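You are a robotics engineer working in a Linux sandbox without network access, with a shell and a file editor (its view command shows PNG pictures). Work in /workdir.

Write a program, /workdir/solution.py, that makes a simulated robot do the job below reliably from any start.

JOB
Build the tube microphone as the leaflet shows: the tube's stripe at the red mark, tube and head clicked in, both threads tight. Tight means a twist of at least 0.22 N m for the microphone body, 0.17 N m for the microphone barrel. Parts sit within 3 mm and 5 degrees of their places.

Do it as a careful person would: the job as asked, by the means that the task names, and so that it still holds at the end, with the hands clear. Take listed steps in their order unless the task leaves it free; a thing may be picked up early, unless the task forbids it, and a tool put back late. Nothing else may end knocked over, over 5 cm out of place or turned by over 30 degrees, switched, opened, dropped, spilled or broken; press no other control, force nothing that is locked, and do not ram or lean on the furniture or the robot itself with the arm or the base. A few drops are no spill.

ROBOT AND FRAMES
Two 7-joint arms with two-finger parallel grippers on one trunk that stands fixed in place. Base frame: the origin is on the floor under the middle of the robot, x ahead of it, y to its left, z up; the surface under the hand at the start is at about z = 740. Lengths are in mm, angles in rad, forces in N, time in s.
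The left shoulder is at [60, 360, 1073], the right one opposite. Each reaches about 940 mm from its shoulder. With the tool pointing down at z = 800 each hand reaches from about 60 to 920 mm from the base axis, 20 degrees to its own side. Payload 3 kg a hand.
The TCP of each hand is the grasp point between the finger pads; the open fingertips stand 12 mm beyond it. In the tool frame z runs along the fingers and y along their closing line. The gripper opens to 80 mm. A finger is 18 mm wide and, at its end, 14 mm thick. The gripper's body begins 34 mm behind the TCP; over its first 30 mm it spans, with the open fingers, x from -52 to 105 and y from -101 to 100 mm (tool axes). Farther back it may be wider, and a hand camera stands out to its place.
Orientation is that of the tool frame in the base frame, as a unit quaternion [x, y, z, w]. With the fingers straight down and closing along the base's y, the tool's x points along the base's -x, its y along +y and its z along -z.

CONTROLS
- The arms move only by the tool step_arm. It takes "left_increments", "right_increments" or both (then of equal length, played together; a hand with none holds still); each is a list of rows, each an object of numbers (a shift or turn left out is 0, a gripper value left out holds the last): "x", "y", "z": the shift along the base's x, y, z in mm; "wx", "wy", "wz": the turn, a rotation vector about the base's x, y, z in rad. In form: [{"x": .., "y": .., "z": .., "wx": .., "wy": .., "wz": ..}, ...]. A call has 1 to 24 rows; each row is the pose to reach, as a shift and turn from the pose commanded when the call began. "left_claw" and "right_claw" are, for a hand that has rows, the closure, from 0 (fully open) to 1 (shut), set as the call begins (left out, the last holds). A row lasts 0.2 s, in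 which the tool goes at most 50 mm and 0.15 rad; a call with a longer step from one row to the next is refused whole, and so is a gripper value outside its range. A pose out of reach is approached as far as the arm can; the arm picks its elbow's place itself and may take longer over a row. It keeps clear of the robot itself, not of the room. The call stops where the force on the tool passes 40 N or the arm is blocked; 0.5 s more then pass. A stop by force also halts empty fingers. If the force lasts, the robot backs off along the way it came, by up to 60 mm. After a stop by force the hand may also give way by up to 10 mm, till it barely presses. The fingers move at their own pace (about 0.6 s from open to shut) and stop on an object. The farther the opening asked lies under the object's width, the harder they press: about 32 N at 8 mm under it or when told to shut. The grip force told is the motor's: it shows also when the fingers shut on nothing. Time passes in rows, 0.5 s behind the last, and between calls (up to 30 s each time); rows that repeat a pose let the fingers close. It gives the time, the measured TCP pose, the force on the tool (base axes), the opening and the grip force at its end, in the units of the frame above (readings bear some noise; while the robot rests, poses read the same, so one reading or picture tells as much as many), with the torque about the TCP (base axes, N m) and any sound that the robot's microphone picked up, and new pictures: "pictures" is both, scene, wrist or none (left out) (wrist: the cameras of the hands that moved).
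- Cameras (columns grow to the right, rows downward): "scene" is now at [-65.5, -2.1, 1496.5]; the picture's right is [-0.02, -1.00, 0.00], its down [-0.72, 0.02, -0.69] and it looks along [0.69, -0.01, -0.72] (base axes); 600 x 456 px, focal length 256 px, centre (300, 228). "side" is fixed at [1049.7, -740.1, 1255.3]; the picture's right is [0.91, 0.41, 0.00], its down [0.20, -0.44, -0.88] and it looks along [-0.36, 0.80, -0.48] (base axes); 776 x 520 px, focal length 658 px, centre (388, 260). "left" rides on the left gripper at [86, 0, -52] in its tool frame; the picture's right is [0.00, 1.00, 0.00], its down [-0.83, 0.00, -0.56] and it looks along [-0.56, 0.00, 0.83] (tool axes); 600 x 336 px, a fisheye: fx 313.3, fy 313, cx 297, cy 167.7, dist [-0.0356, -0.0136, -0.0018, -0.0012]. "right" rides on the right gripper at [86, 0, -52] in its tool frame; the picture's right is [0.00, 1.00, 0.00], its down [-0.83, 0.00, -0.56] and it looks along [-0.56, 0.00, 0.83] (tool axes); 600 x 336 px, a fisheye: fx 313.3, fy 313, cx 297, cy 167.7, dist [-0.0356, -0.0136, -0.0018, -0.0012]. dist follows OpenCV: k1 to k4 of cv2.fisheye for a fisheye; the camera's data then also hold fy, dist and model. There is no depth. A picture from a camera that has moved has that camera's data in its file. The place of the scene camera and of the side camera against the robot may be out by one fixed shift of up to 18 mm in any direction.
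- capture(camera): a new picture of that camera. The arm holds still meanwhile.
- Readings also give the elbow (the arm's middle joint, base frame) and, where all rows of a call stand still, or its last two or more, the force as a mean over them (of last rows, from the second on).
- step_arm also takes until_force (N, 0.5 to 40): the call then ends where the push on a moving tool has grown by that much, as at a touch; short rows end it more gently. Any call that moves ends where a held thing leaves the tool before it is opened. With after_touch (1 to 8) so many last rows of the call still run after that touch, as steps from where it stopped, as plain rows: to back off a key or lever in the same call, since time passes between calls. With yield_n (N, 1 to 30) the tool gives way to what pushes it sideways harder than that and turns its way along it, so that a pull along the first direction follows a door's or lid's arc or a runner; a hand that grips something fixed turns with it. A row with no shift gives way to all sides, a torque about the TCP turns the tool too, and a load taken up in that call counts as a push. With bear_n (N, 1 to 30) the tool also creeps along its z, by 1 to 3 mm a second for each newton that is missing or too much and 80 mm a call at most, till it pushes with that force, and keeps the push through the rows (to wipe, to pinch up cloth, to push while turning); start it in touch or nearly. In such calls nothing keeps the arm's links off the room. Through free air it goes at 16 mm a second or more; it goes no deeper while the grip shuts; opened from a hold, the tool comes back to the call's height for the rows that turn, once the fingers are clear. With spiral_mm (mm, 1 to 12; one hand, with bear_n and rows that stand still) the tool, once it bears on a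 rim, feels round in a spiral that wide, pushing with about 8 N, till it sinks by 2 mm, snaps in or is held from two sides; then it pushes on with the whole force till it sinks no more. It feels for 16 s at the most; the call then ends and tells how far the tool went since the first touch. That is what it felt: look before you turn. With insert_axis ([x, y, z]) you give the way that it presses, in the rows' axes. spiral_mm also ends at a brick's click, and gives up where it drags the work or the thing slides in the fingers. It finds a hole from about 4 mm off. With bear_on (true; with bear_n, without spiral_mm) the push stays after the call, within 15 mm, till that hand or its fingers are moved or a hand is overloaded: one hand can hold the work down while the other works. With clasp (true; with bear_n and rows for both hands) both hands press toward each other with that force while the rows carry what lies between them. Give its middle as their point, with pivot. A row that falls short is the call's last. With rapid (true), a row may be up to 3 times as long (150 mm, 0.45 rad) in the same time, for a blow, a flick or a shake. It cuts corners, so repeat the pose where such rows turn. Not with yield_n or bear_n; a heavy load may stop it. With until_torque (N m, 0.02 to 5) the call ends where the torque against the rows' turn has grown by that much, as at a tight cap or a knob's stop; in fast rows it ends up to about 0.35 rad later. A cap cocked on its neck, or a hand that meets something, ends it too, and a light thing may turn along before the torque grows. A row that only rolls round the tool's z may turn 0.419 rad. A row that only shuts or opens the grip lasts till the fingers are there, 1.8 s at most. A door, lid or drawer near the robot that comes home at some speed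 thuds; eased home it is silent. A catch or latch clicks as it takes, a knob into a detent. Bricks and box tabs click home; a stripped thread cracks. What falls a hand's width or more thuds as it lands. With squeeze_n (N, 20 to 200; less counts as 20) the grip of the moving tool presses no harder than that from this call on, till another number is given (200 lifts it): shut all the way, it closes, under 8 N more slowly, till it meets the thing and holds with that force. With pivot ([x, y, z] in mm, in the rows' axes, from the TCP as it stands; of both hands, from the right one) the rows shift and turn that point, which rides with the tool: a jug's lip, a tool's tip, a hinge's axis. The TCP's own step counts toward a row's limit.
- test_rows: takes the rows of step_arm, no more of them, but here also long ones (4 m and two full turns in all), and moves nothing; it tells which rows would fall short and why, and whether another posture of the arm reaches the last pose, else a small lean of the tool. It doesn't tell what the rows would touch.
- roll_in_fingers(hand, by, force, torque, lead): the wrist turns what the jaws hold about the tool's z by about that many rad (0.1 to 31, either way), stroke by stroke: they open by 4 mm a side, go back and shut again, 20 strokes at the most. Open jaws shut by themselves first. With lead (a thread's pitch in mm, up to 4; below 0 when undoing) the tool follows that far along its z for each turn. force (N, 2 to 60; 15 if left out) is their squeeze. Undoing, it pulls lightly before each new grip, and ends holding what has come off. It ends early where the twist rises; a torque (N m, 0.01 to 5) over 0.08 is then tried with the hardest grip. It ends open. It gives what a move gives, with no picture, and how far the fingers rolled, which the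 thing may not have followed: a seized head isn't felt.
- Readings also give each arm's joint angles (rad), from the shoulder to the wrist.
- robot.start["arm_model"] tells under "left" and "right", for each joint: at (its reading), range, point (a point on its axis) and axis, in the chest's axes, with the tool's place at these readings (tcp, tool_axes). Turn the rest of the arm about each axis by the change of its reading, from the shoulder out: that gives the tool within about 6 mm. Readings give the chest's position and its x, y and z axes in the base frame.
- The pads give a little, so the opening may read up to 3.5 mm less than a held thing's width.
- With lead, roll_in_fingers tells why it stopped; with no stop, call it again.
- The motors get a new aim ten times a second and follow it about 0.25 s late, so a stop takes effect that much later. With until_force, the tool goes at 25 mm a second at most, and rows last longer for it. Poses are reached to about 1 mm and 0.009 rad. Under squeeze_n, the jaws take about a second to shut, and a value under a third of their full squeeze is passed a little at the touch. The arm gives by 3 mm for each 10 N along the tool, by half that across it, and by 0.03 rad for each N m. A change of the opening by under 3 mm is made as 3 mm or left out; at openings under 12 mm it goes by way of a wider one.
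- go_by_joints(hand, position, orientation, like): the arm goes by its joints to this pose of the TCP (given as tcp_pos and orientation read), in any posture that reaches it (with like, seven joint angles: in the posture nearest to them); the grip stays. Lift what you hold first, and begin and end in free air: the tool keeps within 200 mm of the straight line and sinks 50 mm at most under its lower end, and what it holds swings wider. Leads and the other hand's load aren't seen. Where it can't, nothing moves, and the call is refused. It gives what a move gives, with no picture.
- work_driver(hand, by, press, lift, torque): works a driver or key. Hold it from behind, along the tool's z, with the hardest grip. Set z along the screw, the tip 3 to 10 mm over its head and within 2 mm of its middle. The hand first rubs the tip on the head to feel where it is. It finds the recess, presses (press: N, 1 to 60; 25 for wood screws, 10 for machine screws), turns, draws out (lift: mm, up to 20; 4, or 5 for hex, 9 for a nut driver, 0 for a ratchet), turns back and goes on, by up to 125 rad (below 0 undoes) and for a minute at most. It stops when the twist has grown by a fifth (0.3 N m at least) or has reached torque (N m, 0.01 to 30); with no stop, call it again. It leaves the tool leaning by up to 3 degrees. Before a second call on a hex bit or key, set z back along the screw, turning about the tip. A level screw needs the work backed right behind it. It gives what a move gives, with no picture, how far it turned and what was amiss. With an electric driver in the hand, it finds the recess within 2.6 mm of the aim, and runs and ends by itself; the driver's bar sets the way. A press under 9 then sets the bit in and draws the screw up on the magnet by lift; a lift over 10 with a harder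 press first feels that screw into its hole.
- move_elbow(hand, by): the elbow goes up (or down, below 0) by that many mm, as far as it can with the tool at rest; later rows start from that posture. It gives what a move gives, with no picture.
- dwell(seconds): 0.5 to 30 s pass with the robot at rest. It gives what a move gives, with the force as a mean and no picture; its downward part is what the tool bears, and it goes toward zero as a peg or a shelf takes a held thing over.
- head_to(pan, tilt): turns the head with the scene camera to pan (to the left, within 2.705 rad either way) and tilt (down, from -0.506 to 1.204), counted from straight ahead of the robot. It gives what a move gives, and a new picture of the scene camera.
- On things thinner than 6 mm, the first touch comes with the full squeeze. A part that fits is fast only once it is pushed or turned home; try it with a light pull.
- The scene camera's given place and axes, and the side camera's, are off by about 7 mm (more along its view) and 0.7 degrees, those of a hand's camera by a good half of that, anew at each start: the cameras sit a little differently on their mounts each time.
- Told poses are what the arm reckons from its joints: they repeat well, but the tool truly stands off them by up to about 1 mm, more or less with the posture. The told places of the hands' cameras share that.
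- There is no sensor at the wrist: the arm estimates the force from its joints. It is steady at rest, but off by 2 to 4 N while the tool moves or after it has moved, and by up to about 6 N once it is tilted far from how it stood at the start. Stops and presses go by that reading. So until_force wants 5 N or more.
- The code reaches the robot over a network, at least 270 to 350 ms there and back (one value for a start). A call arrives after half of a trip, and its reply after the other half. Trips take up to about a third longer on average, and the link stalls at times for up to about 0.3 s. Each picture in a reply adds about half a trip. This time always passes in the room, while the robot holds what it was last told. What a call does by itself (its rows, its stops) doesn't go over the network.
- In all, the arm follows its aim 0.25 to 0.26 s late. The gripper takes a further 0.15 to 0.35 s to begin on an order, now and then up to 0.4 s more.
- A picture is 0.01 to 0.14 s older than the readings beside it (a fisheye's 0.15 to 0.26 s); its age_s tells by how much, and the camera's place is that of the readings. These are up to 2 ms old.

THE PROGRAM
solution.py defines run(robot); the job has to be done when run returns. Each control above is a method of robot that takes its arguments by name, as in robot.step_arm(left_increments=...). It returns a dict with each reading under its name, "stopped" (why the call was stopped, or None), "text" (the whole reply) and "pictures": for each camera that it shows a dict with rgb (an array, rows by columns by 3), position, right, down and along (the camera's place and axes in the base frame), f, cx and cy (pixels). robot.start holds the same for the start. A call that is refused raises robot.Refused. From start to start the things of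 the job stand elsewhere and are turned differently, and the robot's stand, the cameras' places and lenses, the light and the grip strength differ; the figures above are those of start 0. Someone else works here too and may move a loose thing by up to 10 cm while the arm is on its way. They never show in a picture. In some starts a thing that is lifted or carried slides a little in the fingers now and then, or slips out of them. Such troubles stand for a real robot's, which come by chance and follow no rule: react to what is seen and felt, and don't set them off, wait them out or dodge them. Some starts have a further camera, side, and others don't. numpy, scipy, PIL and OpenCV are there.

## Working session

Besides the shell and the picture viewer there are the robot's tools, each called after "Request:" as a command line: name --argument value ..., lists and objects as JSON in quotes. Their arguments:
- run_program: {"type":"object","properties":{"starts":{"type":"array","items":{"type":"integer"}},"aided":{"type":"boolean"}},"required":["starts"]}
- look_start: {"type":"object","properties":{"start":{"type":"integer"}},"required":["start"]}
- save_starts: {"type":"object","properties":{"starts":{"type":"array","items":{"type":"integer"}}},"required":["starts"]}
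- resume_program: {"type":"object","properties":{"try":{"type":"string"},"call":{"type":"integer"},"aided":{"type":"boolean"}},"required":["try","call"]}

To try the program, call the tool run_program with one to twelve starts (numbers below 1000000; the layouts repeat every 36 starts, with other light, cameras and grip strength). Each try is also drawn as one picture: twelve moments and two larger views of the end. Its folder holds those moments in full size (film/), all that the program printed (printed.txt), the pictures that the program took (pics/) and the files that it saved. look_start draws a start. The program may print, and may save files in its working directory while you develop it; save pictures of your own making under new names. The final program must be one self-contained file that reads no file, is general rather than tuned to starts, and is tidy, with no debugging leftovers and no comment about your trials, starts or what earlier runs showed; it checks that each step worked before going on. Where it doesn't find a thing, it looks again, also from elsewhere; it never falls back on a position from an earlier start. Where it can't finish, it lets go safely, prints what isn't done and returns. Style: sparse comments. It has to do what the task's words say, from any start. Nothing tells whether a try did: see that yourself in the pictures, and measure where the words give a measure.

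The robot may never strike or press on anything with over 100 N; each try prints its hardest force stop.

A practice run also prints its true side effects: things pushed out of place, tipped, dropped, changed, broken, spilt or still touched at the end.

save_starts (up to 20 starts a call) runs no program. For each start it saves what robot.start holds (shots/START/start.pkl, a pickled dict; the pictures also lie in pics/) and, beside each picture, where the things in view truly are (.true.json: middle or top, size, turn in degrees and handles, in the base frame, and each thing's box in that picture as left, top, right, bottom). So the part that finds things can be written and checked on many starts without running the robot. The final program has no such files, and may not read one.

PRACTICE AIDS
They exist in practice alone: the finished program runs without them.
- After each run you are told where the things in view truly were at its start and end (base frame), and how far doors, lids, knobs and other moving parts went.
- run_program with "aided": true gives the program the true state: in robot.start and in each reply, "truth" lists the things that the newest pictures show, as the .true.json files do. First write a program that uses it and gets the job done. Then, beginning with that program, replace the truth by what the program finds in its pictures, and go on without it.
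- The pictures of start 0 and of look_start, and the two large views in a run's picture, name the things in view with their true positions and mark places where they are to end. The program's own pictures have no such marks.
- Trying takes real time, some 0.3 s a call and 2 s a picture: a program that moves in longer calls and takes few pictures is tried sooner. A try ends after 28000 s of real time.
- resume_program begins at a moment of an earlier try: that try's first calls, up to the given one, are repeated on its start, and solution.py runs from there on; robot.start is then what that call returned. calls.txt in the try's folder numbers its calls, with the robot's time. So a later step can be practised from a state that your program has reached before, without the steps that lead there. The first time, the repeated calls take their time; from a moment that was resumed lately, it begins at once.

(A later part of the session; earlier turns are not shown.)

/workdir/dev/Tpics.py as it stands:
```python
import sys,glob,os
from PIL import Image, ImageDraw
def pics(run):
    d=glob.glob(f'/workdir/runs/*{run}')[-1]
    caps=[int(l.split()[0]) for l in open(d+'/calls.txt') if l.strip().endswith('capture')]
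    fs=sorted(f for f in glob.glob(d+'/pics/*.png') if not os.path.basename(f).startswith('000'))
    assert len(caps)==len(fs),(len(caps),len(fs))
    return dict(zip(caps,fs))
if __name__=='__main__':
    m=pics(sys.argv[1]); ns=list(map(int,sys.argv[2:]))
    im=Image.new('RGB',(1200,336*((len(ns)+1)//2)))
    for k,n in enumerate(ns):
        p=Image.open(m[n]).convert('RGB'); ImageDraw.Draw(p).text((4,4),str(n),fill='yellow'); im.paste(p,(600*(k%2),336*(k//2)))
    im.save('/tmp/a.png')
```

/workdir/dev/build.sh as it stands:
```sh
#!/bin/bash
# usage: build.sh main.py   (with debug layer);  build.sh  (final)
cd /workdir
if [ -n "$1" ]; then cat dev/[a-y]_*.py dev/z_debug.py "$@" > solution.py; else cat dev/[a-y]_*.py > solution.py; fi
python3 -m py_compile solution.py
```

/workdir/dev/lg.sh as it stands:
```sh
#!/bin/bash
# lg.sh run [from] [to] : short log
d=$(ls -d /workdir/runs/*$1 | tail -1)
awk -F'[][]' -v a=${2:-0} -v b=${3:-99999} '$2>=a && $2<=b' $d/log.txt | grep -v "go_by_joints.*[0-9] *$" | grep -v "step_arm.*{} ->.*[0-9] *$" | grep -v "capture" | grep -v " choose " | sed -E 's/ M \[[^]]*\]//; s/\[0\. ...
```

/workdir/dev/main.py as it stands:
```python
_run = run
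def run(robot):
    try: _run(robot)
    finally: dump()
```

```bash
cd /workdir; for r in 383 389 384; do echo $r; awk '{print $1,$2,$4}' runs/067_start$r/calls.txt | awk '$3=="roll_in_fingers"{last=NR} {a[NR]=$1":"substr($3,1,2)} END {for(i=last+12;i<=NR-35;i++) printf "%s ", a[i]; print ""}'; done
```

```text
383
271:st 272:st 273:st 274:st 275:st 276:ca 277:go 278:go 279:st 280:go 281:go 282:ca 283:st 284:st 285:ca 286:st 287:st 288:st 289:st 290:st 291:st 292:go 293:st 294:go 295:go 296:ca 297:go 298:go 299:ca 300:go 301:go 302:ca 303:go 304:go 305:ca 306:go 307:go 308:go 309:ca 310:go 311:ca 312:go 313:go 314:ca 315:go 316:go 317:ca 318:go 319:go 320:st 321:go 322:go 323:go 324:ca 325:st 326:st 327:ca 328:st 329:st 330:st 331:st 332:st 333:st 334:go 335:st 336:go 337:go 338:ca 339:go 340:go 341:ca 342:go 343:go 344:ca 345:go 346:ca 347:go 348:go 349:go 350:go 351:ca 352:go 353:go 354:ca 355:go 356:go 357:ca 358:go 359:go 360:ca 361:go 362:go 363:st 364:go 365:go 366:go 367:ca 368:st 369:st 370:ca 371:st 372:st 373:st 374:st 375:st 376:st 377:go 378:go 379:st 380:go 381:ca 382:go 383:go 384:ca 385:go 386:go 387:ca 388:go 389:go 390:go 391:ca 392:go 393:go 394:go 395:go 396:ca 397:go 398:go 399:ca 400:go 401:go 402:ca 403:go 404:ca 405:go 406:go 407:go 408:go 409:ca 410:go 411:go 412:ca 413:go 414:go 415:ca 416:go 417:go 418:go 419:ca 420:go 421:go 422:go 423:go 424:go 425:go 426:go 427:go 428:ca 429:go 430:ca 431:go 432:go 433:ca 434:go 435:go 436:ca 437:go 438:go 439:st 440:go 441:go 442:ca 443:st 444:st 445:ca 446:st 447:st 448:st 449:st 450:st 451:st 452:go 453:go 454:go 455:ca 456:go 457:go 458:go 459:go 460:go 461:ca 462:st 463:ca 464:st 465:st 466:st 467:st 468:st 469:st 470:ca 471:go 472:ca 473:go 474:go 475:go 476:go 477:go 478:go 479:ca 480:st 481:ca 482:st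 483:ca 484:st 485:st 
389
340:st 341:st 342:st 343:st 344:ca 345:st 346:go 347:go 348:go 349:go 350:ca 351:st 352:st 353:ca 354:st 355:st 356:st 357:st 358:st 359:st 360:go 361:go 362:go 363:go 364:st 365:ca 366:go 367:go 368:go 369:ca 370:st 371:ca 372:st 373:st 374:st 375:st 376:st 377:st 378:ca 379:go 380:ca 381:go 382:go 383:go 384:st 385:go 386:ca 387:go 388:ca 389:go 390:go 391:ca 392:go 393:ca 394:go 395:go 396:go 397:go 398:ca 399:go 400:ca 401:go 402:go 403:ca 404:go 405:go 406:ca 407:go 408:go 409:st 410:go 411:go 412:go 413:go 414:go 415:ca 416:st 417:st 418:ca 419:st 420:go 421:ca 422:st 423:st 424:ca 425:st 426:st 427:st 428:st 429:st 430:st 431:go 432:go 433:go 434:st 435:ca 436:go 437:go 438:go 439:ca 440:st 441:ca 442:st 443:st 444:st 445:st 446:st 447:st 448:ca 449:go 450:st 451:go 452:go 453:go 454:go 455:go 456:ca 457:go 458:go 459:ca 460:go 461:go 462:ca 463:go 464:go 465:ca 466:go 467:go 468:go 469:ca 470:go 471:ca 472:go 473:go 474:ca 475:go 476:go 477:ca 478:go 479:go 480:st 481:go 482:go 483:ca 484:go 485:go 486:ca 487:st 488:st 489:ca 490:st 491:st 492:st 493:st 494:st 495:st 496:go 497:go 498:go 499:go 500:st 501:ca 502:go 503:go 504:go 505:ca 506:st 507:ca 508:st 509:st 510:st 511:st 512:st 513:st 514:ca 515:go 516:st 517:go 518:go 519:go 520:go 521:go 522:ca 523:go 524:ca 525:go 526:go 527:ca 528:go 529:ca 530:go 531:go 532:go 533:ca 534:go 535:ca 536:go 537:go 538:ca 539:go 540:go 541:go 542:ca 543:go 544:go 545:go 546:go 547:go 548:go 549:go 550:ca 551:go 552:go 553:ca 554:go 555:go 556:go 557:ca 558:go 559:ca 560:go 561:go 562:go 563:ca 564:go 565:go 566:ca 567:go 568:go 569:go 570:ca 571:go 572:ca 573:go 574:go 575:go 576:ca 577:go 578:go 579:go 580:go 581:go 582:go 583:go 584:go 585:go 586:ca 587:go 588:go 589:ca 590:go 591:go 592:go 593:ca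 594:st 595:go 596:go 597:ca 598:st 599:st 600:ca 601:st 602:st 603:st 604:st 605:st 606:st 607:ca 608:go 609:go 610:go 611:st 612:st 613:st 614:go 615:go 616:st 617:go 618:go 619:ca 620:st 621:st 622:ca 623:st 624:st 625:st 626:st 627:st 628:st 629:go 630:go 631:go 632:go 633:st 634:ca 635:go 636:go 637:go 638:go 639:ca 640:st 641:ca 642:st 643:st 644:st 645:st 646:st 647:st 648:ca 649:go 650:ca 651:go 652:go 653:go 654:go 655:go 656:ca 657:st 658:ca 659:st 
384
404:st 405:st 406:st 407:st 408:ca 409:go 410:go 411:go 412:ca 413:st 414:st 415:ca 416:st 417:st 418:st 419:st 420:st 421:st 422:st 423:go 424:go 425:ca 426:go 427:ca 428:go 429:go 430:ca 431:go 432:ca 433:go 434:go 435:go 436:go 437:ca 438:go 439:ca 440:go 441:go 442:ca 443:go 444:go 445:ca 446:go 447:go 448:st 449:go 450:go 451:go 452:st 453:st 454:st 455:st 456:st 457:ca 458:st 459:go 460:go 461:st 462:st 463:st 464:st 465:st 466:ca 467:st 468:go 469:go 470:go 471:st 472:st 473:st 474:st 475:st 476:ca 477:st 478:go 479:go 480:go 481:st 482:st 483:st 484:st 485:st 486:ca 487:st 488:go 489:go 490:go 491:go 492:st 493:st 494:st 495:st 496:st 497:ca 498:go 499:go 500:go 501:st 502:go 503:go 504:st 505:st 506:st 507:st 508:st 509:ca 510:go 511:go 512:go 513:st 514:go 515:go 516:st 517:st 518:st 519:st 520:st 521:ca 522:go 523:go 524:go 525:st 526:go 527:go 528:ca 529:st 530:st 531:ca 532:st 533:st 534:st 535:st 536:st 537:st 538:ca 539:go 540:go 541:st 542:st 543:st 544:st 545:go 546:go 547:go 548:go 549:ca 550:go 551:go 552:go 553:go 554:go 555:ca 556:go 557:ca 558:st 559:st 560:ca 561:st 562:st 563:st 564:st 565:st 566:st 567:ca 568:go 569:go 570:st 571:st 572:st 573:st 574:go 575:ca 576:st 577:st 578:ca 579:st 580:st 581:st 582:st 583:st 584:st 585:go 586:go 587:go 588:go 589:st 590:ca 591:go 592:go 593:ca 594:st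 595:ca 596:st 597:st 598:st 599:st 600:st 601:st 602:ca 603:go 604:ca 605:go 606:go 607:go 608:go 609:go 610:ca 611:st 612:ca 613:st 
```

```bash
cd /workdir; python3 dev/Tpics.py 067_start383 285 327 370 445 455 461; cp /tmp/a.png /tmp/b.png; python3 dev/Tpics.py 067_start389 353 365 371 378 380 424 441 448 507 514
```

```text
(no output)
```

View /tmp/b.png

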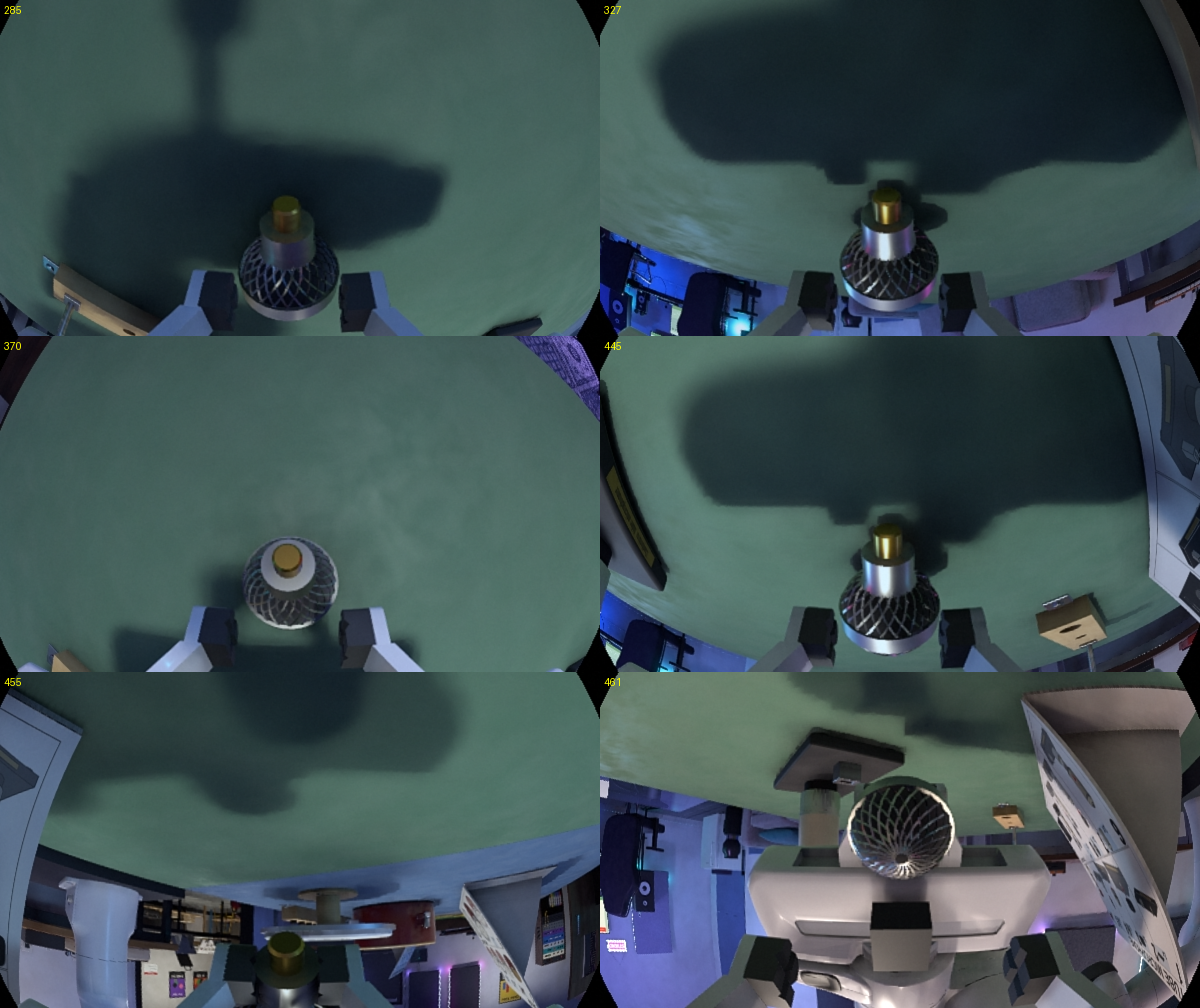

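View /tmp/a.png

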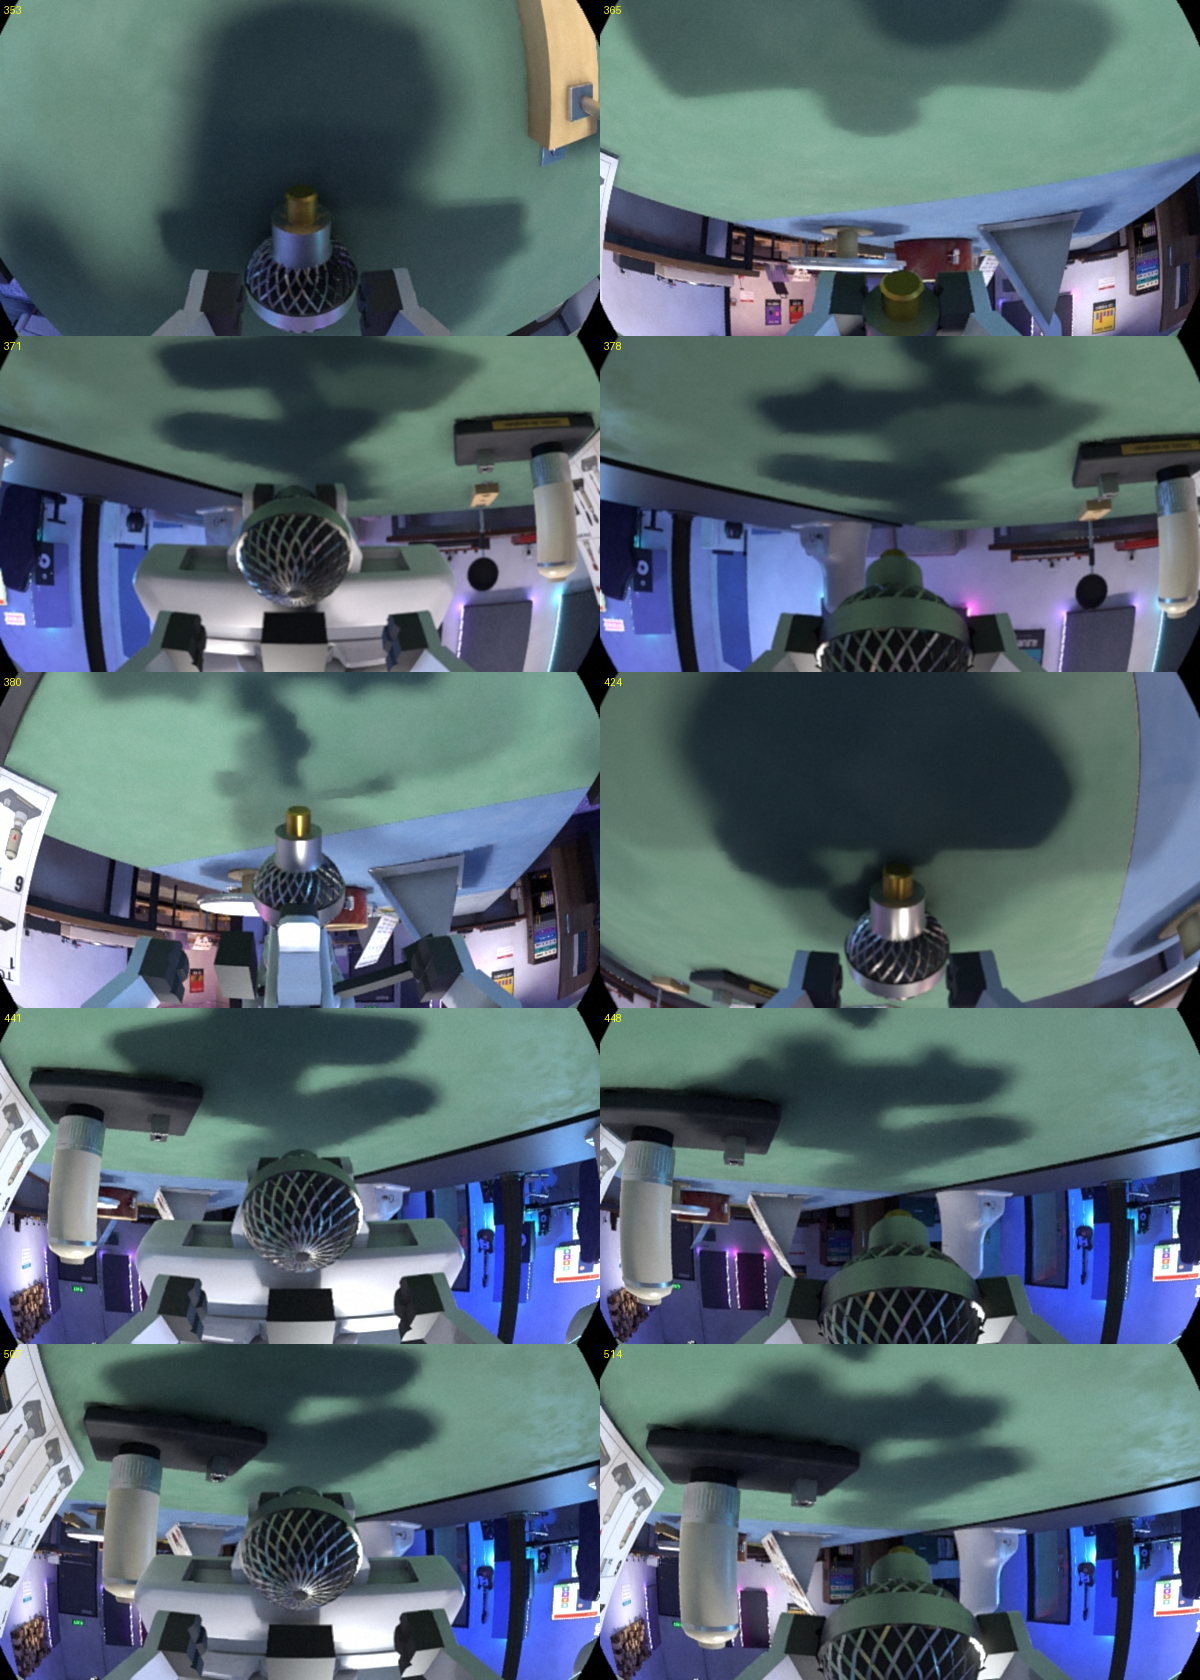

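```bash
cd /workdir; dev/build.sh dev/main.py
```

```text
(no output)
```

Request:
run_program --starts '[383,389]' --aided true

```text
start 383: the program ran to its end; ended at 889 s after 399 calls; force stops 0; side effects: none; picture: runs/068_start383/film.png
truly, at the start (base frame, mm): microphone foot middle [746.0, -52.0, 762.0], turned -152.0 degrees; shock washer middle [703.0, 86.0, 747.0], turned 40.0 degrees; tube damper ring middle [573.0, 44.0, 746.0], turned 5.0 degrees; pop shield middle [590.0, 432.0, 852.0], turned 90.0 degrees; microphone body middle [697.0, -186.0, 764.0], turned -8.0 degrees; microphone tube middle [670.0, 311.0, 756.0], turned 171.0 degrees; microphone barrel middle [609.0, -243.0, 766.0], turned 69.0 degrees; capsule head middle [793.0, 339.0, 765.0], turned 40.0 degrees; leaflet middle [410.0, 97.0, 873.0], turned 91.0 degrees; drum head middle [440.0, -555.0, 809.0], turned -90.0 degrees
truly, at the end (base frame, mm): microphone foot middle [743.0, -53.0, 762.0], turned -152.0 degrees; shock washer middle [769.0, -39.0, 766.0], turned 23.0 degrees; tube damper ring middle [770.0, -39.0, 844.0], turned 20.0 degrees; pop shield middle [697.0, -77.0, 871.0], turned 27.0 degrees; microphone body middle [770.0, -39.0, 797.0], turned -19.0 degrees; microphone tube middle [770.0, -39.0, 843.0], turned -18.0 degrees; microphone barrel middle [770.0, -39.0, 851.0], turned 26.0 degrees; capsule head middle [770.0, -39.0, 928.0], turned 25.0 degrees; drum head middle [440.0, -555.0, 809.0], turned -90.0 degrees
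[212] Trouble with the barrel: the barrel has slipped out of the fingers.
[399] The microphone is built.
[399] calls 399 real 866

start 389: the program ran to its end; ended at 953 s after 428 calls; force stops 0; side effects: none; picture: runs/068_start389/film.png
truly, at the start (base frame, mm): microphone foot middle [688.0, -104.0, 762.0], turned 179.0 degrees; shock washer middle [511.0, 27.0, 747.0], turned 118.0 degrees; tube damper ring middle [451.0, -100.0, 746.0], turned -68.0 degrees; pop shield middle [660.0, -432.0, 852.0], turned -90.0 degrees; microphone body middle [544.0, -57.0, 764.0], turned 4.0 degrees; microphone tube middle [430.0, -237.0, 756.0], turned 69.0 degrees; microphone barrel middle [641.0, 119.0, 766.0], turned 49.0 degrees; capsule head middle [506.0, -472.0, 765.0], turned 75.0 degrees
truly, at the end (base frame, mm): microphone foot middle [670.0, -93.0, 762.0], turned 169.0 degrees; shock washer middle [700.0, -98.0, 766.0], turned 107.0 degrees; tube damper ring middle [700.0, -98.0, 844.0], turned -98.0 degrees; pop shield middle [619.0, -83.0, 871.0], turned -10.0 degrees; microphone body middle [700.0, -98.0, 797.0], turned -145.0 degrees; microphone tube middle [700.0, -98.0, 843.0], turned -144.0 degrees; microphone barrel middle [700.0, -98.0, 851.0], turned -137.0 degrees; capsule head middle [701.0, -99.0, 928.0], turned -35.0 degrees
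[148] Trouble with the tube: the tube has slipped out of the fingers.
[428] The microphone is built.
[428] calls 428 real 929
```

```bash
cd /workdir; for d in runs/0[3-6]*_start*; do s=$(grep -o "the [a-z]* has slipped" $d/printed.txt 2>/dev/null | awk '{printf "%s ", $2}'); [ -n "$s" ] && echo "$(basename $d): $s"; done | tail -70; cd dev; W=220 ./lg.sh 068_start383 | grep -B12 "has slipped" | grep -v " fit " | cut -c1-260 | tail -8;  W=220 ./lg.sh 068_start389 | grep -B12 "has slipped" | grep -v " fit " | cut -c1-260 | tail -8
```

```text
032_start153: foot 
033_start153: foot foot 
034_start153: foot 
038_start192: body head head 
038_start204: washer 
038_start206: head 
040_start220: head head head head 
040_start225: body 
040_start246: body 
041_start259: head shield 
043_start284: tube 
043_start285: body 
044_start285: body 
046_start291: body ring head 
046_start293: barrel 
046_start294: head shield 
046_start298: ring 
046_start299: ring 
055_start313: body 
057_start303: body 
057_start327: body 
057_start329: tube barrel 
057_start5: barrel 
059_start351: body 
059_start352: ring ring 
060_start360: body 
060_start362: barrel 
060_start364: body 
060_start366: head 
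062_start364: body 
064_start371: shield 
064_start373: body 
067_start383: head head head 
067_start384: head 
067_start389: head head head 
068_start383: barrel 
068_start389: tube 
[197] CHECKPOINT barrel
[200] t454 step_arm left {'left_claw': 0.15} -> [ 400.1 519.9 1130. ] F [-0.1 0.5 -0.9] w 68.0 0.1 
[203] spot barrel True [ 628.22 -194.15 766.36] hd -111 tilt 90
[206] spot barrel True [ 627.51 -194.32 766.04] hd -111 tilt 90
[210] t469 step_arm left [ -4.29 -11.29 -21.89 0. 0. 0. ] {'until_force': 12} -> [ 617.9 -219.1 766.5] F [1. 0.7 2.2] w 68.0 0.1 
[211] t471 step_arm left {'left_claw': 0.5} -> [ 617.8 -219.1 766.4] F [1.5 0.5 0.5] w 51.2 41.3 
[212] t473 step_arm left [ 0. 0. 25. 0. 0. 0.] {} -> [ 618.3 -220.6 798.2] F [-1.3 0. -0.3] w 39.9 0.1 stopped in row 3 (left hand): the held thing left the tool; 
[212] PRINT Trouble with the barrel: the barrel has slipped out of the fingers.
[138] spot tube True [ 407.59 -241.29 757.89] hd 8 tilt 96
[141] best tube q 0.30 [ 408.31 -241.09 758.59] hd 8 tilt 96
[141] best tube q 0.30 [ 408.14 -241.08 758.75] hd 8 tilt 96
[141] spot tube True [ 408.83 -240.81 757.92] hd 8 tilt 96
[145] t394 step_arm left [ -2.52 -0.32 -24.87 0. 0. 0. ] {'until_force': 12} -> [ 417.2 -239.1 756.9] F [-0.2 0.3 0.1] w 48.9 0.1 
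[146] t395 step_arm left {'left_claw': 0.74} -> [ 417.6 -239.3 757.3] F [-0.1 -0.1 -0.1] w 31.3 43.6 
[148] t400 go_by_joints left {} -> [ 418. -240.7 874.3] F [ 0.3 0.2 -0.7] w 20.8 0.1 stopped (left hand): the held thing left the tool; 
[148] PRINT Trouble with the tube: the tube has slipped out of the fingers.
```

```bash
cd /workdir/dev; for r in 040_start220 038_start192; do echo == $r; W=220 ./lg.sh $r | grep -v " fit " | grep -B7 "head has slipped" | grep -vE "spot|best|choose" | cut -c1-230; done
```

```text
== 040_start220
[343] t833 step_arm right [ 8.48 15.43 -17.75 0. 0. 0. ] {'until_force': 12} -> [ 571.2 -198.5 860.3] F [-1.8 0.4 -3. ] w 66.0 0.0 
[344] t835 step_arm right {'right_claw': 0.53} -> [ 571. -198.5 860.3] F [-2.3 1.2 -3.1] w 49.3 29.1 
[345] t837 step_arm left {'left_claw': 0.0} -> [ 581.2 -179.8 836.5] F [-0.3 0.9 0.8] w 79.9 0.0 
[346] hand_over left 
[347] check_load right head at [-0.38 -0.01 0.49] z [-0. 0. -1.] TRUE head [575.0, -191.0, 851.0] yaw 62.0 tilt 44 z [808.0, 894.0]
[349] swing_in head 0
[352] t850 go_by_joints left {} -> [ 422.9 510. 1172.9] F [-0.2 2.2 0.7] w 79.9 0.1 stopped (right hand): the held thing left the tool; 
[355] PRINT Trouble with the head: the head has slipped out of the fingers.
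[382] t918 step_arm right {'right_claw': 0.51} -> [ 685.4 -336.1 1069.9] F [-2.8 1. -2.9] w 37.7 0.0 
[392] t932 step_arm right [ 7.48 7.31 -22.71 0. 0. 0. ] {'until_force': 12} -> [ 586.8 -211.1 756.5] F [-2.7 -0.7 -1.9] w 37.7 0.1 
[393] t934 step_arm right {'right_claw': 0.86} -> [ 586.7 -211.1 756.3] F [-3.1 -0.9 -2.3] w 21.8 28.9 
[395] PRINT Trouble with the head: the head has slipped out of the fingers.
--
[427] t1008 step_arm right {'right_claw': 0.51} -> [ 685.4 -335.7 1070.1] F [-1.7 1.9 -4. ] w 38.8 0.2 
[439] t1025 step_arm right [ -6.45 -1.99 -24.07 0. 0. 0. ] {'until_force': 12} -> [ 701.2 -144.1 757.4] F [-1.2 -0.6 -0.3] w 38.8 0.0 
[440] t1027 step_arm right {'right_claw': 0.86} -> [ 701. -144. 756.2] F [-1.3 0. -0.2] w 21.8 29.5 
[442] t1032 go_by_joints right {} -> [ 703.2 -143.3 833.8] F [-2.5 0.1 -0.9] w 10.9 0.0 stopped (right hand): the held thing left the tool; 
[442] PRINT Trouble with the head: the head has slipped out of the fingers.
--
[524] check_load right head at [ -1.31 0.03 -34.13] z [-1. -0. 0.] TRUE head [570.0, -108.0, 850.0] yaw -23.0 tilt 46 z [801.0, 900.0]
[533] t1216 step_arm left [ -0.02 -17.94 -17.41 0. 0. 0. ] {'until_force': 12} -> [570.2 -99.8 858.9] F [ 0.5 -0.4 1.3] w 66.0 0.1 
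[534] t1218 step_arm left {'left_claw': 0.53} -> [570.2 -99.7 859. ] F [ 0.2 -0.4 1.1] w 49.3 28.7 
[535] t1221 step_arm right {'right_claw': 0.0} -> [ 570.4 -123.2 836.4] F [-1. 0.3 -3.1] w 79.9 0.0 
[536] hand_over right 
[537] check_load left head at [-0.37 -0.03 0.06] z [ 0. -0. -1.] TRUE head [570.0, -109.0, 850.0] yaw -23.0 tilt 46 z [801.0, 899.0]
[538] t1225 go_by_joints left {} -> [ 569.4 -100.4 859.5] F [0. 0.4 0.5] w 38.1 0.1 stopped (left hand): the held thing left the tool; 
[538] PRINT Trouble with the head: the head has slipped out of the fingers.
== 038_start192
[336] t835 step_arm right [ 12.29 0.51 -21.77 0. 0. 0. ] {'until_force': 12} -> [ 606. -268.3 765.7] F [ 0.5 2.2 -1.3] w 65.7 0.1 
[337] t837 step_arm right {'right_claw': 0.53} -> [ 605.9 -268.6 765.8] F [ 0.6 2.2 -1.2] w 44.6 28.0 
[339] has_swung right False head at [-1.11 0. -0.22] z [-0.61 0.71 0.34] TRUE head [596.0, -276.0, 789.0] yaw -160.0 tilt 88 z [763.0, 816.0]
[340] t843 go_by_joints right {} -> [ 588.2 -268.3 833.8] F [0.4 2.8 0.4] w 37.6 0.1 stopped (right hand): the held thing left the tool; 
[340] PRINT Trouble with the head: the head has slipped out of the fingers.
--
[390] has_swung left False head at [ -1.5 0.08 -31.97] z [-0.99 0. -0.15] TRUE head [694.0, 107.0, 848.0] yaw -173.0 tilt 46 z [798.0, 899.0]
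[398] t964 step_arm right [ 8.76 16.05 -17.04 0. 0. 0. ] {'until_force': 12} -> [689.8 99.4 857.2] F [ 0.5 2.2 -0.1] w 65.5 0.0 
[399] t965 step_arm right {'right_claw': 0.53} -> [690.2 99.6 856.9] F [-0.5 2.6 0.4] w 48.1 28.1 
[400] t968 step_arm left {'left_claw': 0.0} -> [701.5 120.7 836.6] F [0.6 1.2 0.4] w 80.0 0.1 
[401] hand_over left 
[402] has_swung right False head at [-0.77 -0.04 -0.94] z [ 0. -0. -1.] TRUE head [694.0, 107.0, 848.0] yaw -173.0 tilt 46 z [798.0, 898.0]
[407] t982 go_by_joints right {} -> [665. 94.1 860.7] F [-0.2 1.4 1.4] w 37.6 0.1 stopped (right hand): the held thing left the tool; 
[407] PRINT Trouble with the head: the head has slipped out of the fingers.
```

```bash
cd /workdir; dev/build.sh; cmp solution.py dev/solution_final067.py && echo same
```

```text
same
```

Request:
run_program --starts '[391,392,393,394,395,396,397,398,399,400,401,402]'

```text
start 391: the program ran to its end; ended at 1358 s after 514 calls; force stops 0; side effects: none; picture: runs/069_start391/film.png
truly, at the start (base frame, mm): microphone foot middle [572.0, 37.0, 762.0], turned -87.0 degrees; shock washer middle [733.0, -64.0, 747.0], turned 120.0 degrees; tube damper ring middle [730.0, 276.0, 746.0], turned 52.0 degrees; pop shield middle [590.0, 432.0, 852.0], turned 90.0 degrees; microphone body middle [731.0, 119.0, 764.0], turned 159.0 degrees; microphone tube middle [600.0, 203.0, 756.0], turned 61.0 degrees; microphone barrel middle [696.0, -322.0, 766.0], turned -93.0 degrees; capsule head middle [505.0, 242.0, 765.0], turned -149.0 degrees; leaflet middle [364.0, 38.0, 873.0], turned 93.0 degrees; drum head middle [440.0, -555.0, 809.0], turned -90.0 degrees
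truly, at the end (base frame, mm): microphone foot middle [572.0, 37.0, 762.0], turned -87.0 degrees; shock washer middle [570.0, 67.0, 766.0], turned 139.0 degrees; tube damper ring middle [730.0, 276.0, 746.0], turned 52.0 degrees; pop shield middle [590.0, 432.0, 852.0], turned 90.0 degrees; microphone body middle [667.0, 188.0, 765.0], turned -60.0 degrees; microphone tube middle [600.0, 203.0, 756.0], turned 61.0 degrees; microphone barrel middle [696.0, -322.0, 766.0], turned -93.0 degrees; capsule head middle [505.0, 242.0, 765.0], turned -149.0 degrees; drum head middle [440.0, -555.0, 809.0], turned -90.0 degrees
Trouble with the body: the body has slipped out of the fingers.
Trouble with the body: no hand can take the body.
Trouble with the body: no hand can take the body.
Trouble with the body: no hand can take the body.
Trouble with the body: no hand can take the body.
Trouble with the body: no hand can take the body.
Trouble with the body: no hand can take the body.
Trouble with the body: no hand can take the body.
Stopped: the body couldn't be put in place.
Not fitted: body, tube, ring, barrel, head, shield.

start 392: the program ran to its end; ended at 955 s after 443 calls; force stops 1, the hardest at 40 N; side effects: none; picture: runs/069_start392/film.png
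truly, at the start (base frame, mm): microphone foot middle [822.0, 116.0, 762.0], turned -20.0 degrees; shock washer middle [623.0, 52.0, 747.0], turned -152.0 degrees; tube damper ring middle [738.0, 233.0, 746.0], turned -93.0 degrees; pop shield middle [590.0, 332.0, 852.0], turned 90.0 degrees; microphone body middle [827.0, -134.0, 764.0], turned 40.0 degrees; microphone tube middle [435.0, 218.0, 756.0], turned 53.0 degrees; microphone barrel middle [733.0, -393.0, 766.0], turned 68.0 degrees; capsule head middle [641.0, 269.0, 765.0], turned 125.0 degrees; leaflet middle [434.0, -62.0, 873.0], turned 76.0 degrees
truly, at the end (base frame, mm): microphone foot middle [733.0, 72.0, 762.0], turned -105.0 degrees; shock washer middle [740.0, 101.0, 766.0], turned 178.0 degrees; tube damper ring middle [740.0, 101.0, 844.0], turned -114.0 degrees; pop shield middle [719.0, 22.0, 871.0], turned 75.0 degrees; microphone body middle [741.0, 101.0, 797.0], turned 172.0 degrees; microphone tube middle [741.0, 101.0, 843.0], turned 171.0 degrees; microphone barrel middle [741.0, 101.0, 851.0], turned -83.0 degrees; capsule head middle [741.0, 101.0, 928.0], turned -23.0 degrees; drum head middle [440.0, -655.0, 809.0], turned -90.0 degrees
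The microphone is built.

start 393: the program ran to its end; ended at 782 s after 351 calls; force stops 0; side effects: none; picture: runs/069_start393/film.png
truly, at the start (base frame, mm): microphone foot middle [590.0, 37.0, 762.0], turned 172.0 degrees; shock washer middle [754.0, 9.0, 747.0], turned -47.0 degrees; tube damper ring middle [703.0, 198.0, 746.0], turned -163.0 degrees; pop shield middle [590.0, 482.0, 852.0], turned 90.0 degrees; microphone body middle [805.0, 121.0, 764.0], turned 43.0 degrees; microphone tube middle [642.0, 166.0, 756.0], turned -33.0 degrees; microphone barrel middle [612.0, -174.0, 766.0], turned 9.0 degrees; capsule head middle [652.0, 421.0, 765.0], turned -135.0 degrees; leaflet middle [374.0, 167.0, 873.0], turned 93.0 degrees; drum head middle [440.0, -505.0, 809.0], turned -90.0 degrees
truly, at the end (base frame, mm): microphone foot middle [589.0, 37.0, 762.0], turned 172.0 degrees; shock washer middle [619.0, 32.0, 766.0], turned -70.0 degrees; tube damper ring middle [619.0, 33.0, 844.0], turned 156.0 degrees; pop shield middle [538.0, 44.0, 871.0], turned -8.0 degrees; microphone body middle [619.0, 32.0, 797.0], turned 125.0 degrees; microphone tube middle [619.0, 32.0, 843.0], turned 125.0 degrees; microphone barrel middle [619.0, 32.0, 851.0], turned -85.0 degrees; capsule head middle [620.0, 33.0, 928.0], turned 35.0 degrees; drum head middle [440.0, -505.0, 809.0], turned -90.0 degrees; drum shell middle [495.0, -790.0, 790.0], turned -90.0 degrees
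The microphone is built.

start 394: the program ran to its end; ended at 826 s after 371 calls; force stops 1, the hardest at 42 N; side effects: none; picture: runs/069_start394/film.png
truly, at the start (base frame, mm): microphone foot middle [692.0, -119.0, 762.0], turned -18.0 degrees; shock washer middle [533.0, -235.0, 747.0], turned 26.0 degrees; tube damper ring middle [584.0, 9.0, 746.0], turned 122.0 degrees; pop shield middle [710.0, -482.0, 852.0], turned -90.0 degrees; microphone body middle [431.0, -165.0, 764.0], turned -33.0 degrees; microphone tube middle [743.0, -324.0, 756.0], turned -177.0 degrees; microphone barrel middle [582.0, 129.0, 766.0], turned 67.0 degrees; capsule head middle [594.0, -351.0, 770.0], turned -112.0 degrees; leaflet middle [912.0, -42.0, 873.0], turned -88.0 degrees; drum head middle [860.0, 505.0, 809.0], turned 90.0 degrees
truly, at the end (base frame, mm): microphone foot middle [691.0, -119.0, 762.0], turned -18.0 degrees; shock washer middle [662.0, -110.0, 766.0], turned 37.0 degrees; tube damper ring middle [662.0, -109.0, 844.0], turned 98.0 degrees; pop shield middle [740.0, -135.0, 871.0], turned -18.0 degrees; microphone body middle [663.0, -109.0, 797.0], turned 68.0 degrees; microphone tube middle [663.0, -109.0, 843.0], turned 68.0 degrees; microphone barrel middle [663.0, -109.0, 851.0], turned 52.0 degrees; capsule head middle [663.0, -110.0, 928.0], turned 90.0 degrees; leaflet middle [541.0, 790.0, 873.0], turned 90.0 degrees
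The microphone is built.

start 395: the program ran to its end; ended at 967 s after 434 calls; force stops 1, the hardest at 42 N; side effects: none; picture: runs/069_start395/film.png
truly, at the start (base frame, mm): microphone foot middle [771.0, -119.0, 762.0], turned 102.0 degrees; shock washer middle [658.0, 162.0, 747.0], turned 23.0 degrees; tube damper ring middle [572.0, 256.0, 746.0], turned -87.0 degrees; pop shield middle [590.0, 482.0, 852.0], turned 90.0 degrees; microphone body middle [804.0, 154.0, 764.0], turned 98.0 degrees; microphone tube middle [843.0, 228.0, 756.0], turned -109.0 degrees; microphone barrel middle [620.0, 55.0, 766.0], turned 108.0 degrees; capsule head middle [648.0, 261.0, 765.0], turned -85.0 degrees; leaflet middle [356.0, 76.0, 873.0], turned 91.0 degrees; drum head middle [440.0, -505.0, 809.0], turned -90.0 degrees
truly, at the end (base frame, mm): microphone foot middle [601.0, -100.0, 762.0], turned 144.0 degrees; shock washer middle [624.0, -118.0, 766.0], turned -23.0 degrees; tube damper ring middle [625.0, -118.0, 844.0], turned -159.0 degrees; pop shield middle [558.0, -70.0, 871.0], turned -36.0 degrees; microphone body middle [625.0, -118.0, 797.0], turned 106.0 degrees; microphone tube middle [625.0, -118.0, 843.0], turned 106.0 degrees; microphone barrel middle [625.0, -118.0, 851.0], turned 61.0 degrees; capsule head middle [626.0, -118.0, 928.0], turned -7.0 degrees; drum head middle [440.0, -505.0, 809.0], turned -90.0 degrees; drum shell middle [495.0, -790.0, 790.0], turned -90.0 degrees
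Trouble with the foot: the foot isn't where it was.
The microphone is built.

start 396: the program ran to its end; ended at 922 s after 402 calls; force stops 1, the hardest at 42 N; side effects: none; picture: runs/069_start396/film.png
truly, at the start (base frame, mm): microphone foot middle [775.0, 28.0, 762.0], turned -165.0 degrees; shock washer middle [643.0, -176.0, 747.0], turned -14.0 degrees; tube damper ring middle [498.0, 58.0, 746.0], turned 52.0 degrees; pop shield middle [590.0, 332.0, 852.0], turned 90.0 degrees; microphone body middle [542.0, -238.0, 764.0], turned 93.0 degrees; microphone tube middle [656.0, 166.0, 756.0], turned -23.0 degrees; microphone barrel middle [692.0, -355.0, 766.0], turned 154.0 degrees; capsule head middle [532.0, 222.0, 760.0], turned -154.0 degrees; leaflet middle [356.0, -42.0, 873.0], turned 90.0 degrees
truly, at the end (base frame, mm): microphone foot middle [671.0, -3.0, 762.0], turned -170.0 degrees; shock washer middle [701.0, 3.0, 766.0], turned -34.0 degrees; tube damper ring middle [700.0, 3.0, 844.0], turned 10.0 degrees; pop shield middle [620.0, -11.0, 871.0], turned 9.0 degrees; microphone body middle [701.0, 2.0, 797.0], turned 117.0 degrees; microphone tube middle [701.0, 2.0, 843.0], turned 116.0 degrees; microphone barrel middle [701.0, 2.0, 851.0], turned -78.0 degrees; capsule head middle [701.0, 2.0, 928.0], turned 171.0 degrees; drum head middle [440.0, -655.0, 809.0], turned -90.0 degrees
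The microphone is built.

start 397: the program ran to its end; ended at 852 s after 392 calls; force stops 0; side effects: none; picture: runs/069_start397/film.png
truly, at the start (base frame, mm): microphone foot middle [753.0, 7.0, 762.0], turned -158.0 degrees; shock washer middle [668.0, -393.0, 747.0], turned -153.0 degrees; tube damper ring middle [492.0, 207.0, 746.0], turned 101.0 degrees; pop shield middle [590.0, 282.0, 852.0], turned 90.0 degrees; microphone body middle [598.0, -80.0, 764.0], turned -50.0 degrees; microphone tube middle [690.0, 137.0, 756.0], turned -44.0 degrees; microphone barrel middle [687.0, -202.0, 766.0], turned 160.0 degrees; capsule head middle [759.0, 164.0, 765.0], turned -96.0 degrees; leaflet middle [367.0, -62.0, 873.0], turned 92.0 degrees
truly, at the end (base frame, mm): microphone foot middle [696.0, 27.0, 762.0], turned -176.0 degrees; shock washer middle [725.0, 29.0, 766.0], turned -116.0 degrees; tube damper ring middle [726.0, 29.0, 844.0], turned 172.0 degrees; pop shield middle [644.0, 23.0, 871.0], turned 4.0 degrees; microphone body middle [726.0, 29.0, 797.0], turned 177.0 degrees; microphone tube middle [726.0, 29.0, 843.0], turned 178.0 degrees; microphone barrel middle [726.0, 29.0, 851.0], turned -77.0 degrees; capsule head middle [726.0, 29.0, 928.0], turned 4.0 degrees; drum head middle [440.0, -705.0, 809.0], turned -90.0 degrees
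The microphone is built.

start 398: the program ran to its end; ended at 1007 s after 455 calls; force stops 0; side effects: none; picture: runs/069_start398/film.png
truly, at the start (base frame, mm): microphone foot middle [572.0, -107.0, 762.0], turned 92.0 degrees; shock washer middle [689.0, -113.0, 747.0], turned 138.0 degrees; tube damper ring middle [818.0, 37.0, 746.0], turned -52.0 degrees; pop shield middle [590.0, 332.0, 852.0], turned 90.0 degrees; microphone body middle [561.0, -361.0, 764.0], turned 109.0 degrees; microphone tube middle [678.0, 135.0, 756.0], turned 149.0 degrees; microphone barrel middle [679.0, -295.0, 766.0], turned 91.0 degrees; capsule head middle [692.0, 242.0, 765.0], turned -179.0 degrees; drum head middle [440.0, -655.0, 809.0], turned -90.0 degrees; leaflet middle [368.0, -41.0, 873.0], turned 92.0 degrees
truly, at the end (base frame, mm): microphone foot middle [572.0, -107.0, 762.0], turned 92.0 degrees; shock washer middle [573.0, -137.0, 766.0], turned 137.0 degrees; tube damper ring middle [573.0, -137.0, 844.0], turned 5.0 degrees; pop shield middle [570.0, -55.0, 871.0], turned 92.0 degrees; microphone body middle [573.0, -137.0, 797.0], turned 69.0 degrees; microphone tube middle [573.0, -137.0, 843.0], turned 69.0 degrees; microphone barrel middle [573.0, -137.0, 851.0], turned -111.0 degrees; capsule head middle [574.0, -138.0, 928.0], turned -28.0 degrees; drum head middle [440.0, -655.0, 809.0], turned -90.0 degrees
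Trouble with the body: the body has slipped out of the fingers.
Trouble with the ring: the ring has slipped out of the fingers.
The microphone is built.

start 399: the program ran to its end; ended at 1089 s after 523 calls; force stops 1, the hardest at 41 N; side effects: none; picture: runs/069_start399/film.png
truly, at the start (base frame, mm): microphone foot middle [852.0, -262.0, 762.0], turned 180.0 degrees; shock washer middle [630.0, -247.0, 747.0], turned 70.0 degrees; tube damper ring middle [752.0, 222.0, 746.0], turned 68.0 degrees; pop shield middle [590.0, 332.0, 852.0], turned 90.0 degrees; microphone body middle [649.0, -13.0, 764.0], turned 39.0 degrees; microphone tube middle [589.0, 117.0, 756.0], turned 115.0 degrees; microphone barrel middle [794.0, -8.0, 766.0], turned -177.0 degrees; capsule head middle [449.0, 326.0, 765.0], turned -52.0 degrees; drum head middle [440.0, -655.0, 809.0], turned -90.0 degrees; leaflet middle [363.0, -35.0, 873.0], turned 93.0 degrees
truly, at the end (base frame, mm): microphone foot middle [596.0, -102.0, 762.0], turned 144.0 degrees; shock washer middle [620.0, -120.0, 766.0], turned 71.0 degrees; tube damper ring middle [621.0, -120.0, 844.0], turned -2.0 degrees; pop shield middle [554.0, -72.0, 871.0], turned 144.0 degrees; microphone body middle [620.0, -120.0, 797.0], turned -40.0 degrees; microphone tube middle [620.0, -120.0, 843.0], turned -41.0 degrees; microphone barrel middle [620.0, -120.0, 851.0], turned 50.0 degrees; capsule head middle [621.0, -119.0, 928.0], turned 62.0 degrees; drum head middle [440.0, -655.0, 809.0], turned -90.0 degrees
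Trouble with the washer: the washer doesn't go on.
Trouble with the washer: the washer doesn't go on.
Trouble with the washer: the washer doesn't go on.
Trouble with the washer: the washer doesn't go on.
Trouble with the washer: the washer doesn't go on.
The microphone is built.

start 400: the program ran to its end; ended at 1114 s after 513 calls; force stops 0; side effects: none; picture: runs/069_start400/film.png
truly, at the start (base frame, mm): microphone foot middle [816.0, 110.0, 762.0], turned -10.0 degrees; shock washer middle [566.0, -84.0, 747.0], turned -119.0 degrees; tube damper ring middle [519.0, 222.0, 746.0], turned -53.0 degrees; pop shield middle [590.0, 432.0, 852.0], turned 90.0 degrees; microphone body middle [783.0, -122.0, 764.0], turned 177.0 degrees; microphone tube middle [765.0, 266.0, 756.0], turned 137.0 degrees; microphone barrel middle [625.0, 90.0, 766.0], turned -77.0 degrees; capsule head middle [508.0, 360.0, 765.0], turned 168.0 degrees; leaflet middle [365.0, 48.0, 873.0], turned 90.0 degrees
truly, at the end (base frame, mm): microphone foot middle [707.0, -22.0, 762.0], turned -118.0 degrees; shock washer middle [721.0, 4.0, 766.0], turned -102.0 degrees; tube damper ring middle [721.0, 4.0, 844.0], turned -106.0 degrees; pop shield middle [682.0, -68.0, 871.0], turned 61.0 degrees; microphone body middle [721.0, 4.0, 797.0], turned 36.0 degrees; microphone tube middle [721.0, 4.0, 843.0], turned 36.0 degrees; microphone barrel middle [721.0, 4.0, 851.0], turned -84.0 degrees; capsule head middle [721.0, 4.0, 928.0], turned 37.0 degrees; drum head middle [440.0, -555.0, 809.0], turned -90.0 degrees
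Trouble with the foot: the foot isn't where it was.
Trouble with the ring: the ring doesn't sit in its place.
The microphone is built.

start 401: the program ran to its end; ended at 817 s after 361 calls; force stops 0; side effects: none; picture: runs/069_start401/film.png
truly, at the start (base frame, mm): microphone foot middle [503.0, -127.0, 762.0], turned 58.0 degrees; shock washer middle [703.0, -38.0, 747.0], turned 117.0 degrees; tube damper ring middle [739.0, -149.0, 746.0], turned -127.0 degrees; pop shield middle [710.0, -382.0, 852.0], turned -90.0 degrees; microphone body middle [360.0, 101.0, 764.0], turned -11.0 degrees; microphone tube middle [553.0, -286.0, 756.0], turned 136.0 degrees; microphone barrel middle [653.0, 95.0, 766.0], turned -76.0 degrees; capsule head middle [695.0, -442.0, 765.0], turned 75.0 degrees; leaflet middle [927.0, 37.0, 873.0], turned -95.0 degrees
truly, at the end (base frame, mm): microphone foot middle [502.0, -128.0, 762.0], turned 58.0 degrees; shock washer middle [486.0, -154.0, 766.0], turned 159.0 degrees; tube damper ring middle [486.0, -154.0, 844.0], turned -119.0 degrees; pop shield middle [531.0, -85.0, 871.0], turned -123.0 degrees; microphone body middle [486.0, -154.0, 797.0], turned 158.0 degrees; microphone tube middle [486.0, -154.0, 843.0], turned 158.0 degrees; microphone barrel middle [486.0, -154.0, 851.0], turned -111.0 degrees; capsule head middle [486.0, -153.0, 928.0], turned -40.0 degrees
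The microphone is built.

start 402: the program ran to its end; ended at 785 s after 343 calls; force stops 1, the hardest at 42 N; side effects: none; picture: runs/069_start402/film.png
truly, at the start (base frame, mm): microphone foot middle [646.0, 101.0, 762.0], turned 89.0 degrees; shock washer middle [494.0, 227.0, 747.0], turned -143.0 degrees; tube damper ring middle [589.0, -139.0, 746.0], turned 165.0 degrees; pop shield middle [710.0, -382.0, 852.0], turned -90.0 degrees; microphone body middle [440.0, -57.0, 764.0], turned -83.0 degrees; microphone tube middle [705.0, -91.0, 756.0], turned -123.0 degrees; microphone barrel middle [445.0, 113.0, 766.0], turned 99.0 degrees; capsule head middle [506.0, -150.0, 765.0], turned -169.0 degrees
truly, at the end (base frame, mm): microphone foot middle [645.0, 100.0, 762.0], turned 88.0 degrees; shock washer middle [644.0, 70.0, 766.0], turned -156.0 degrees; tube damper ring middle [644.0, 70.0, 844.0], turned 177.0 degrees; pop shield middle [647.0, 152.0, 871.0], turned -93.0 degrees; microphone body middle [644.0, 70.0, 797.0], turned 115.0 degrees; microphone tube middle [644.0, 70.0, 843.0], turned 114.0 degrees; microphone barrel middle [644.0, 70.0, 851.0], turned 69.0 degrees; capsule head middle [645.0, 70.0, 928.0], turned -53.0 degrees
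The microphone is built.
```

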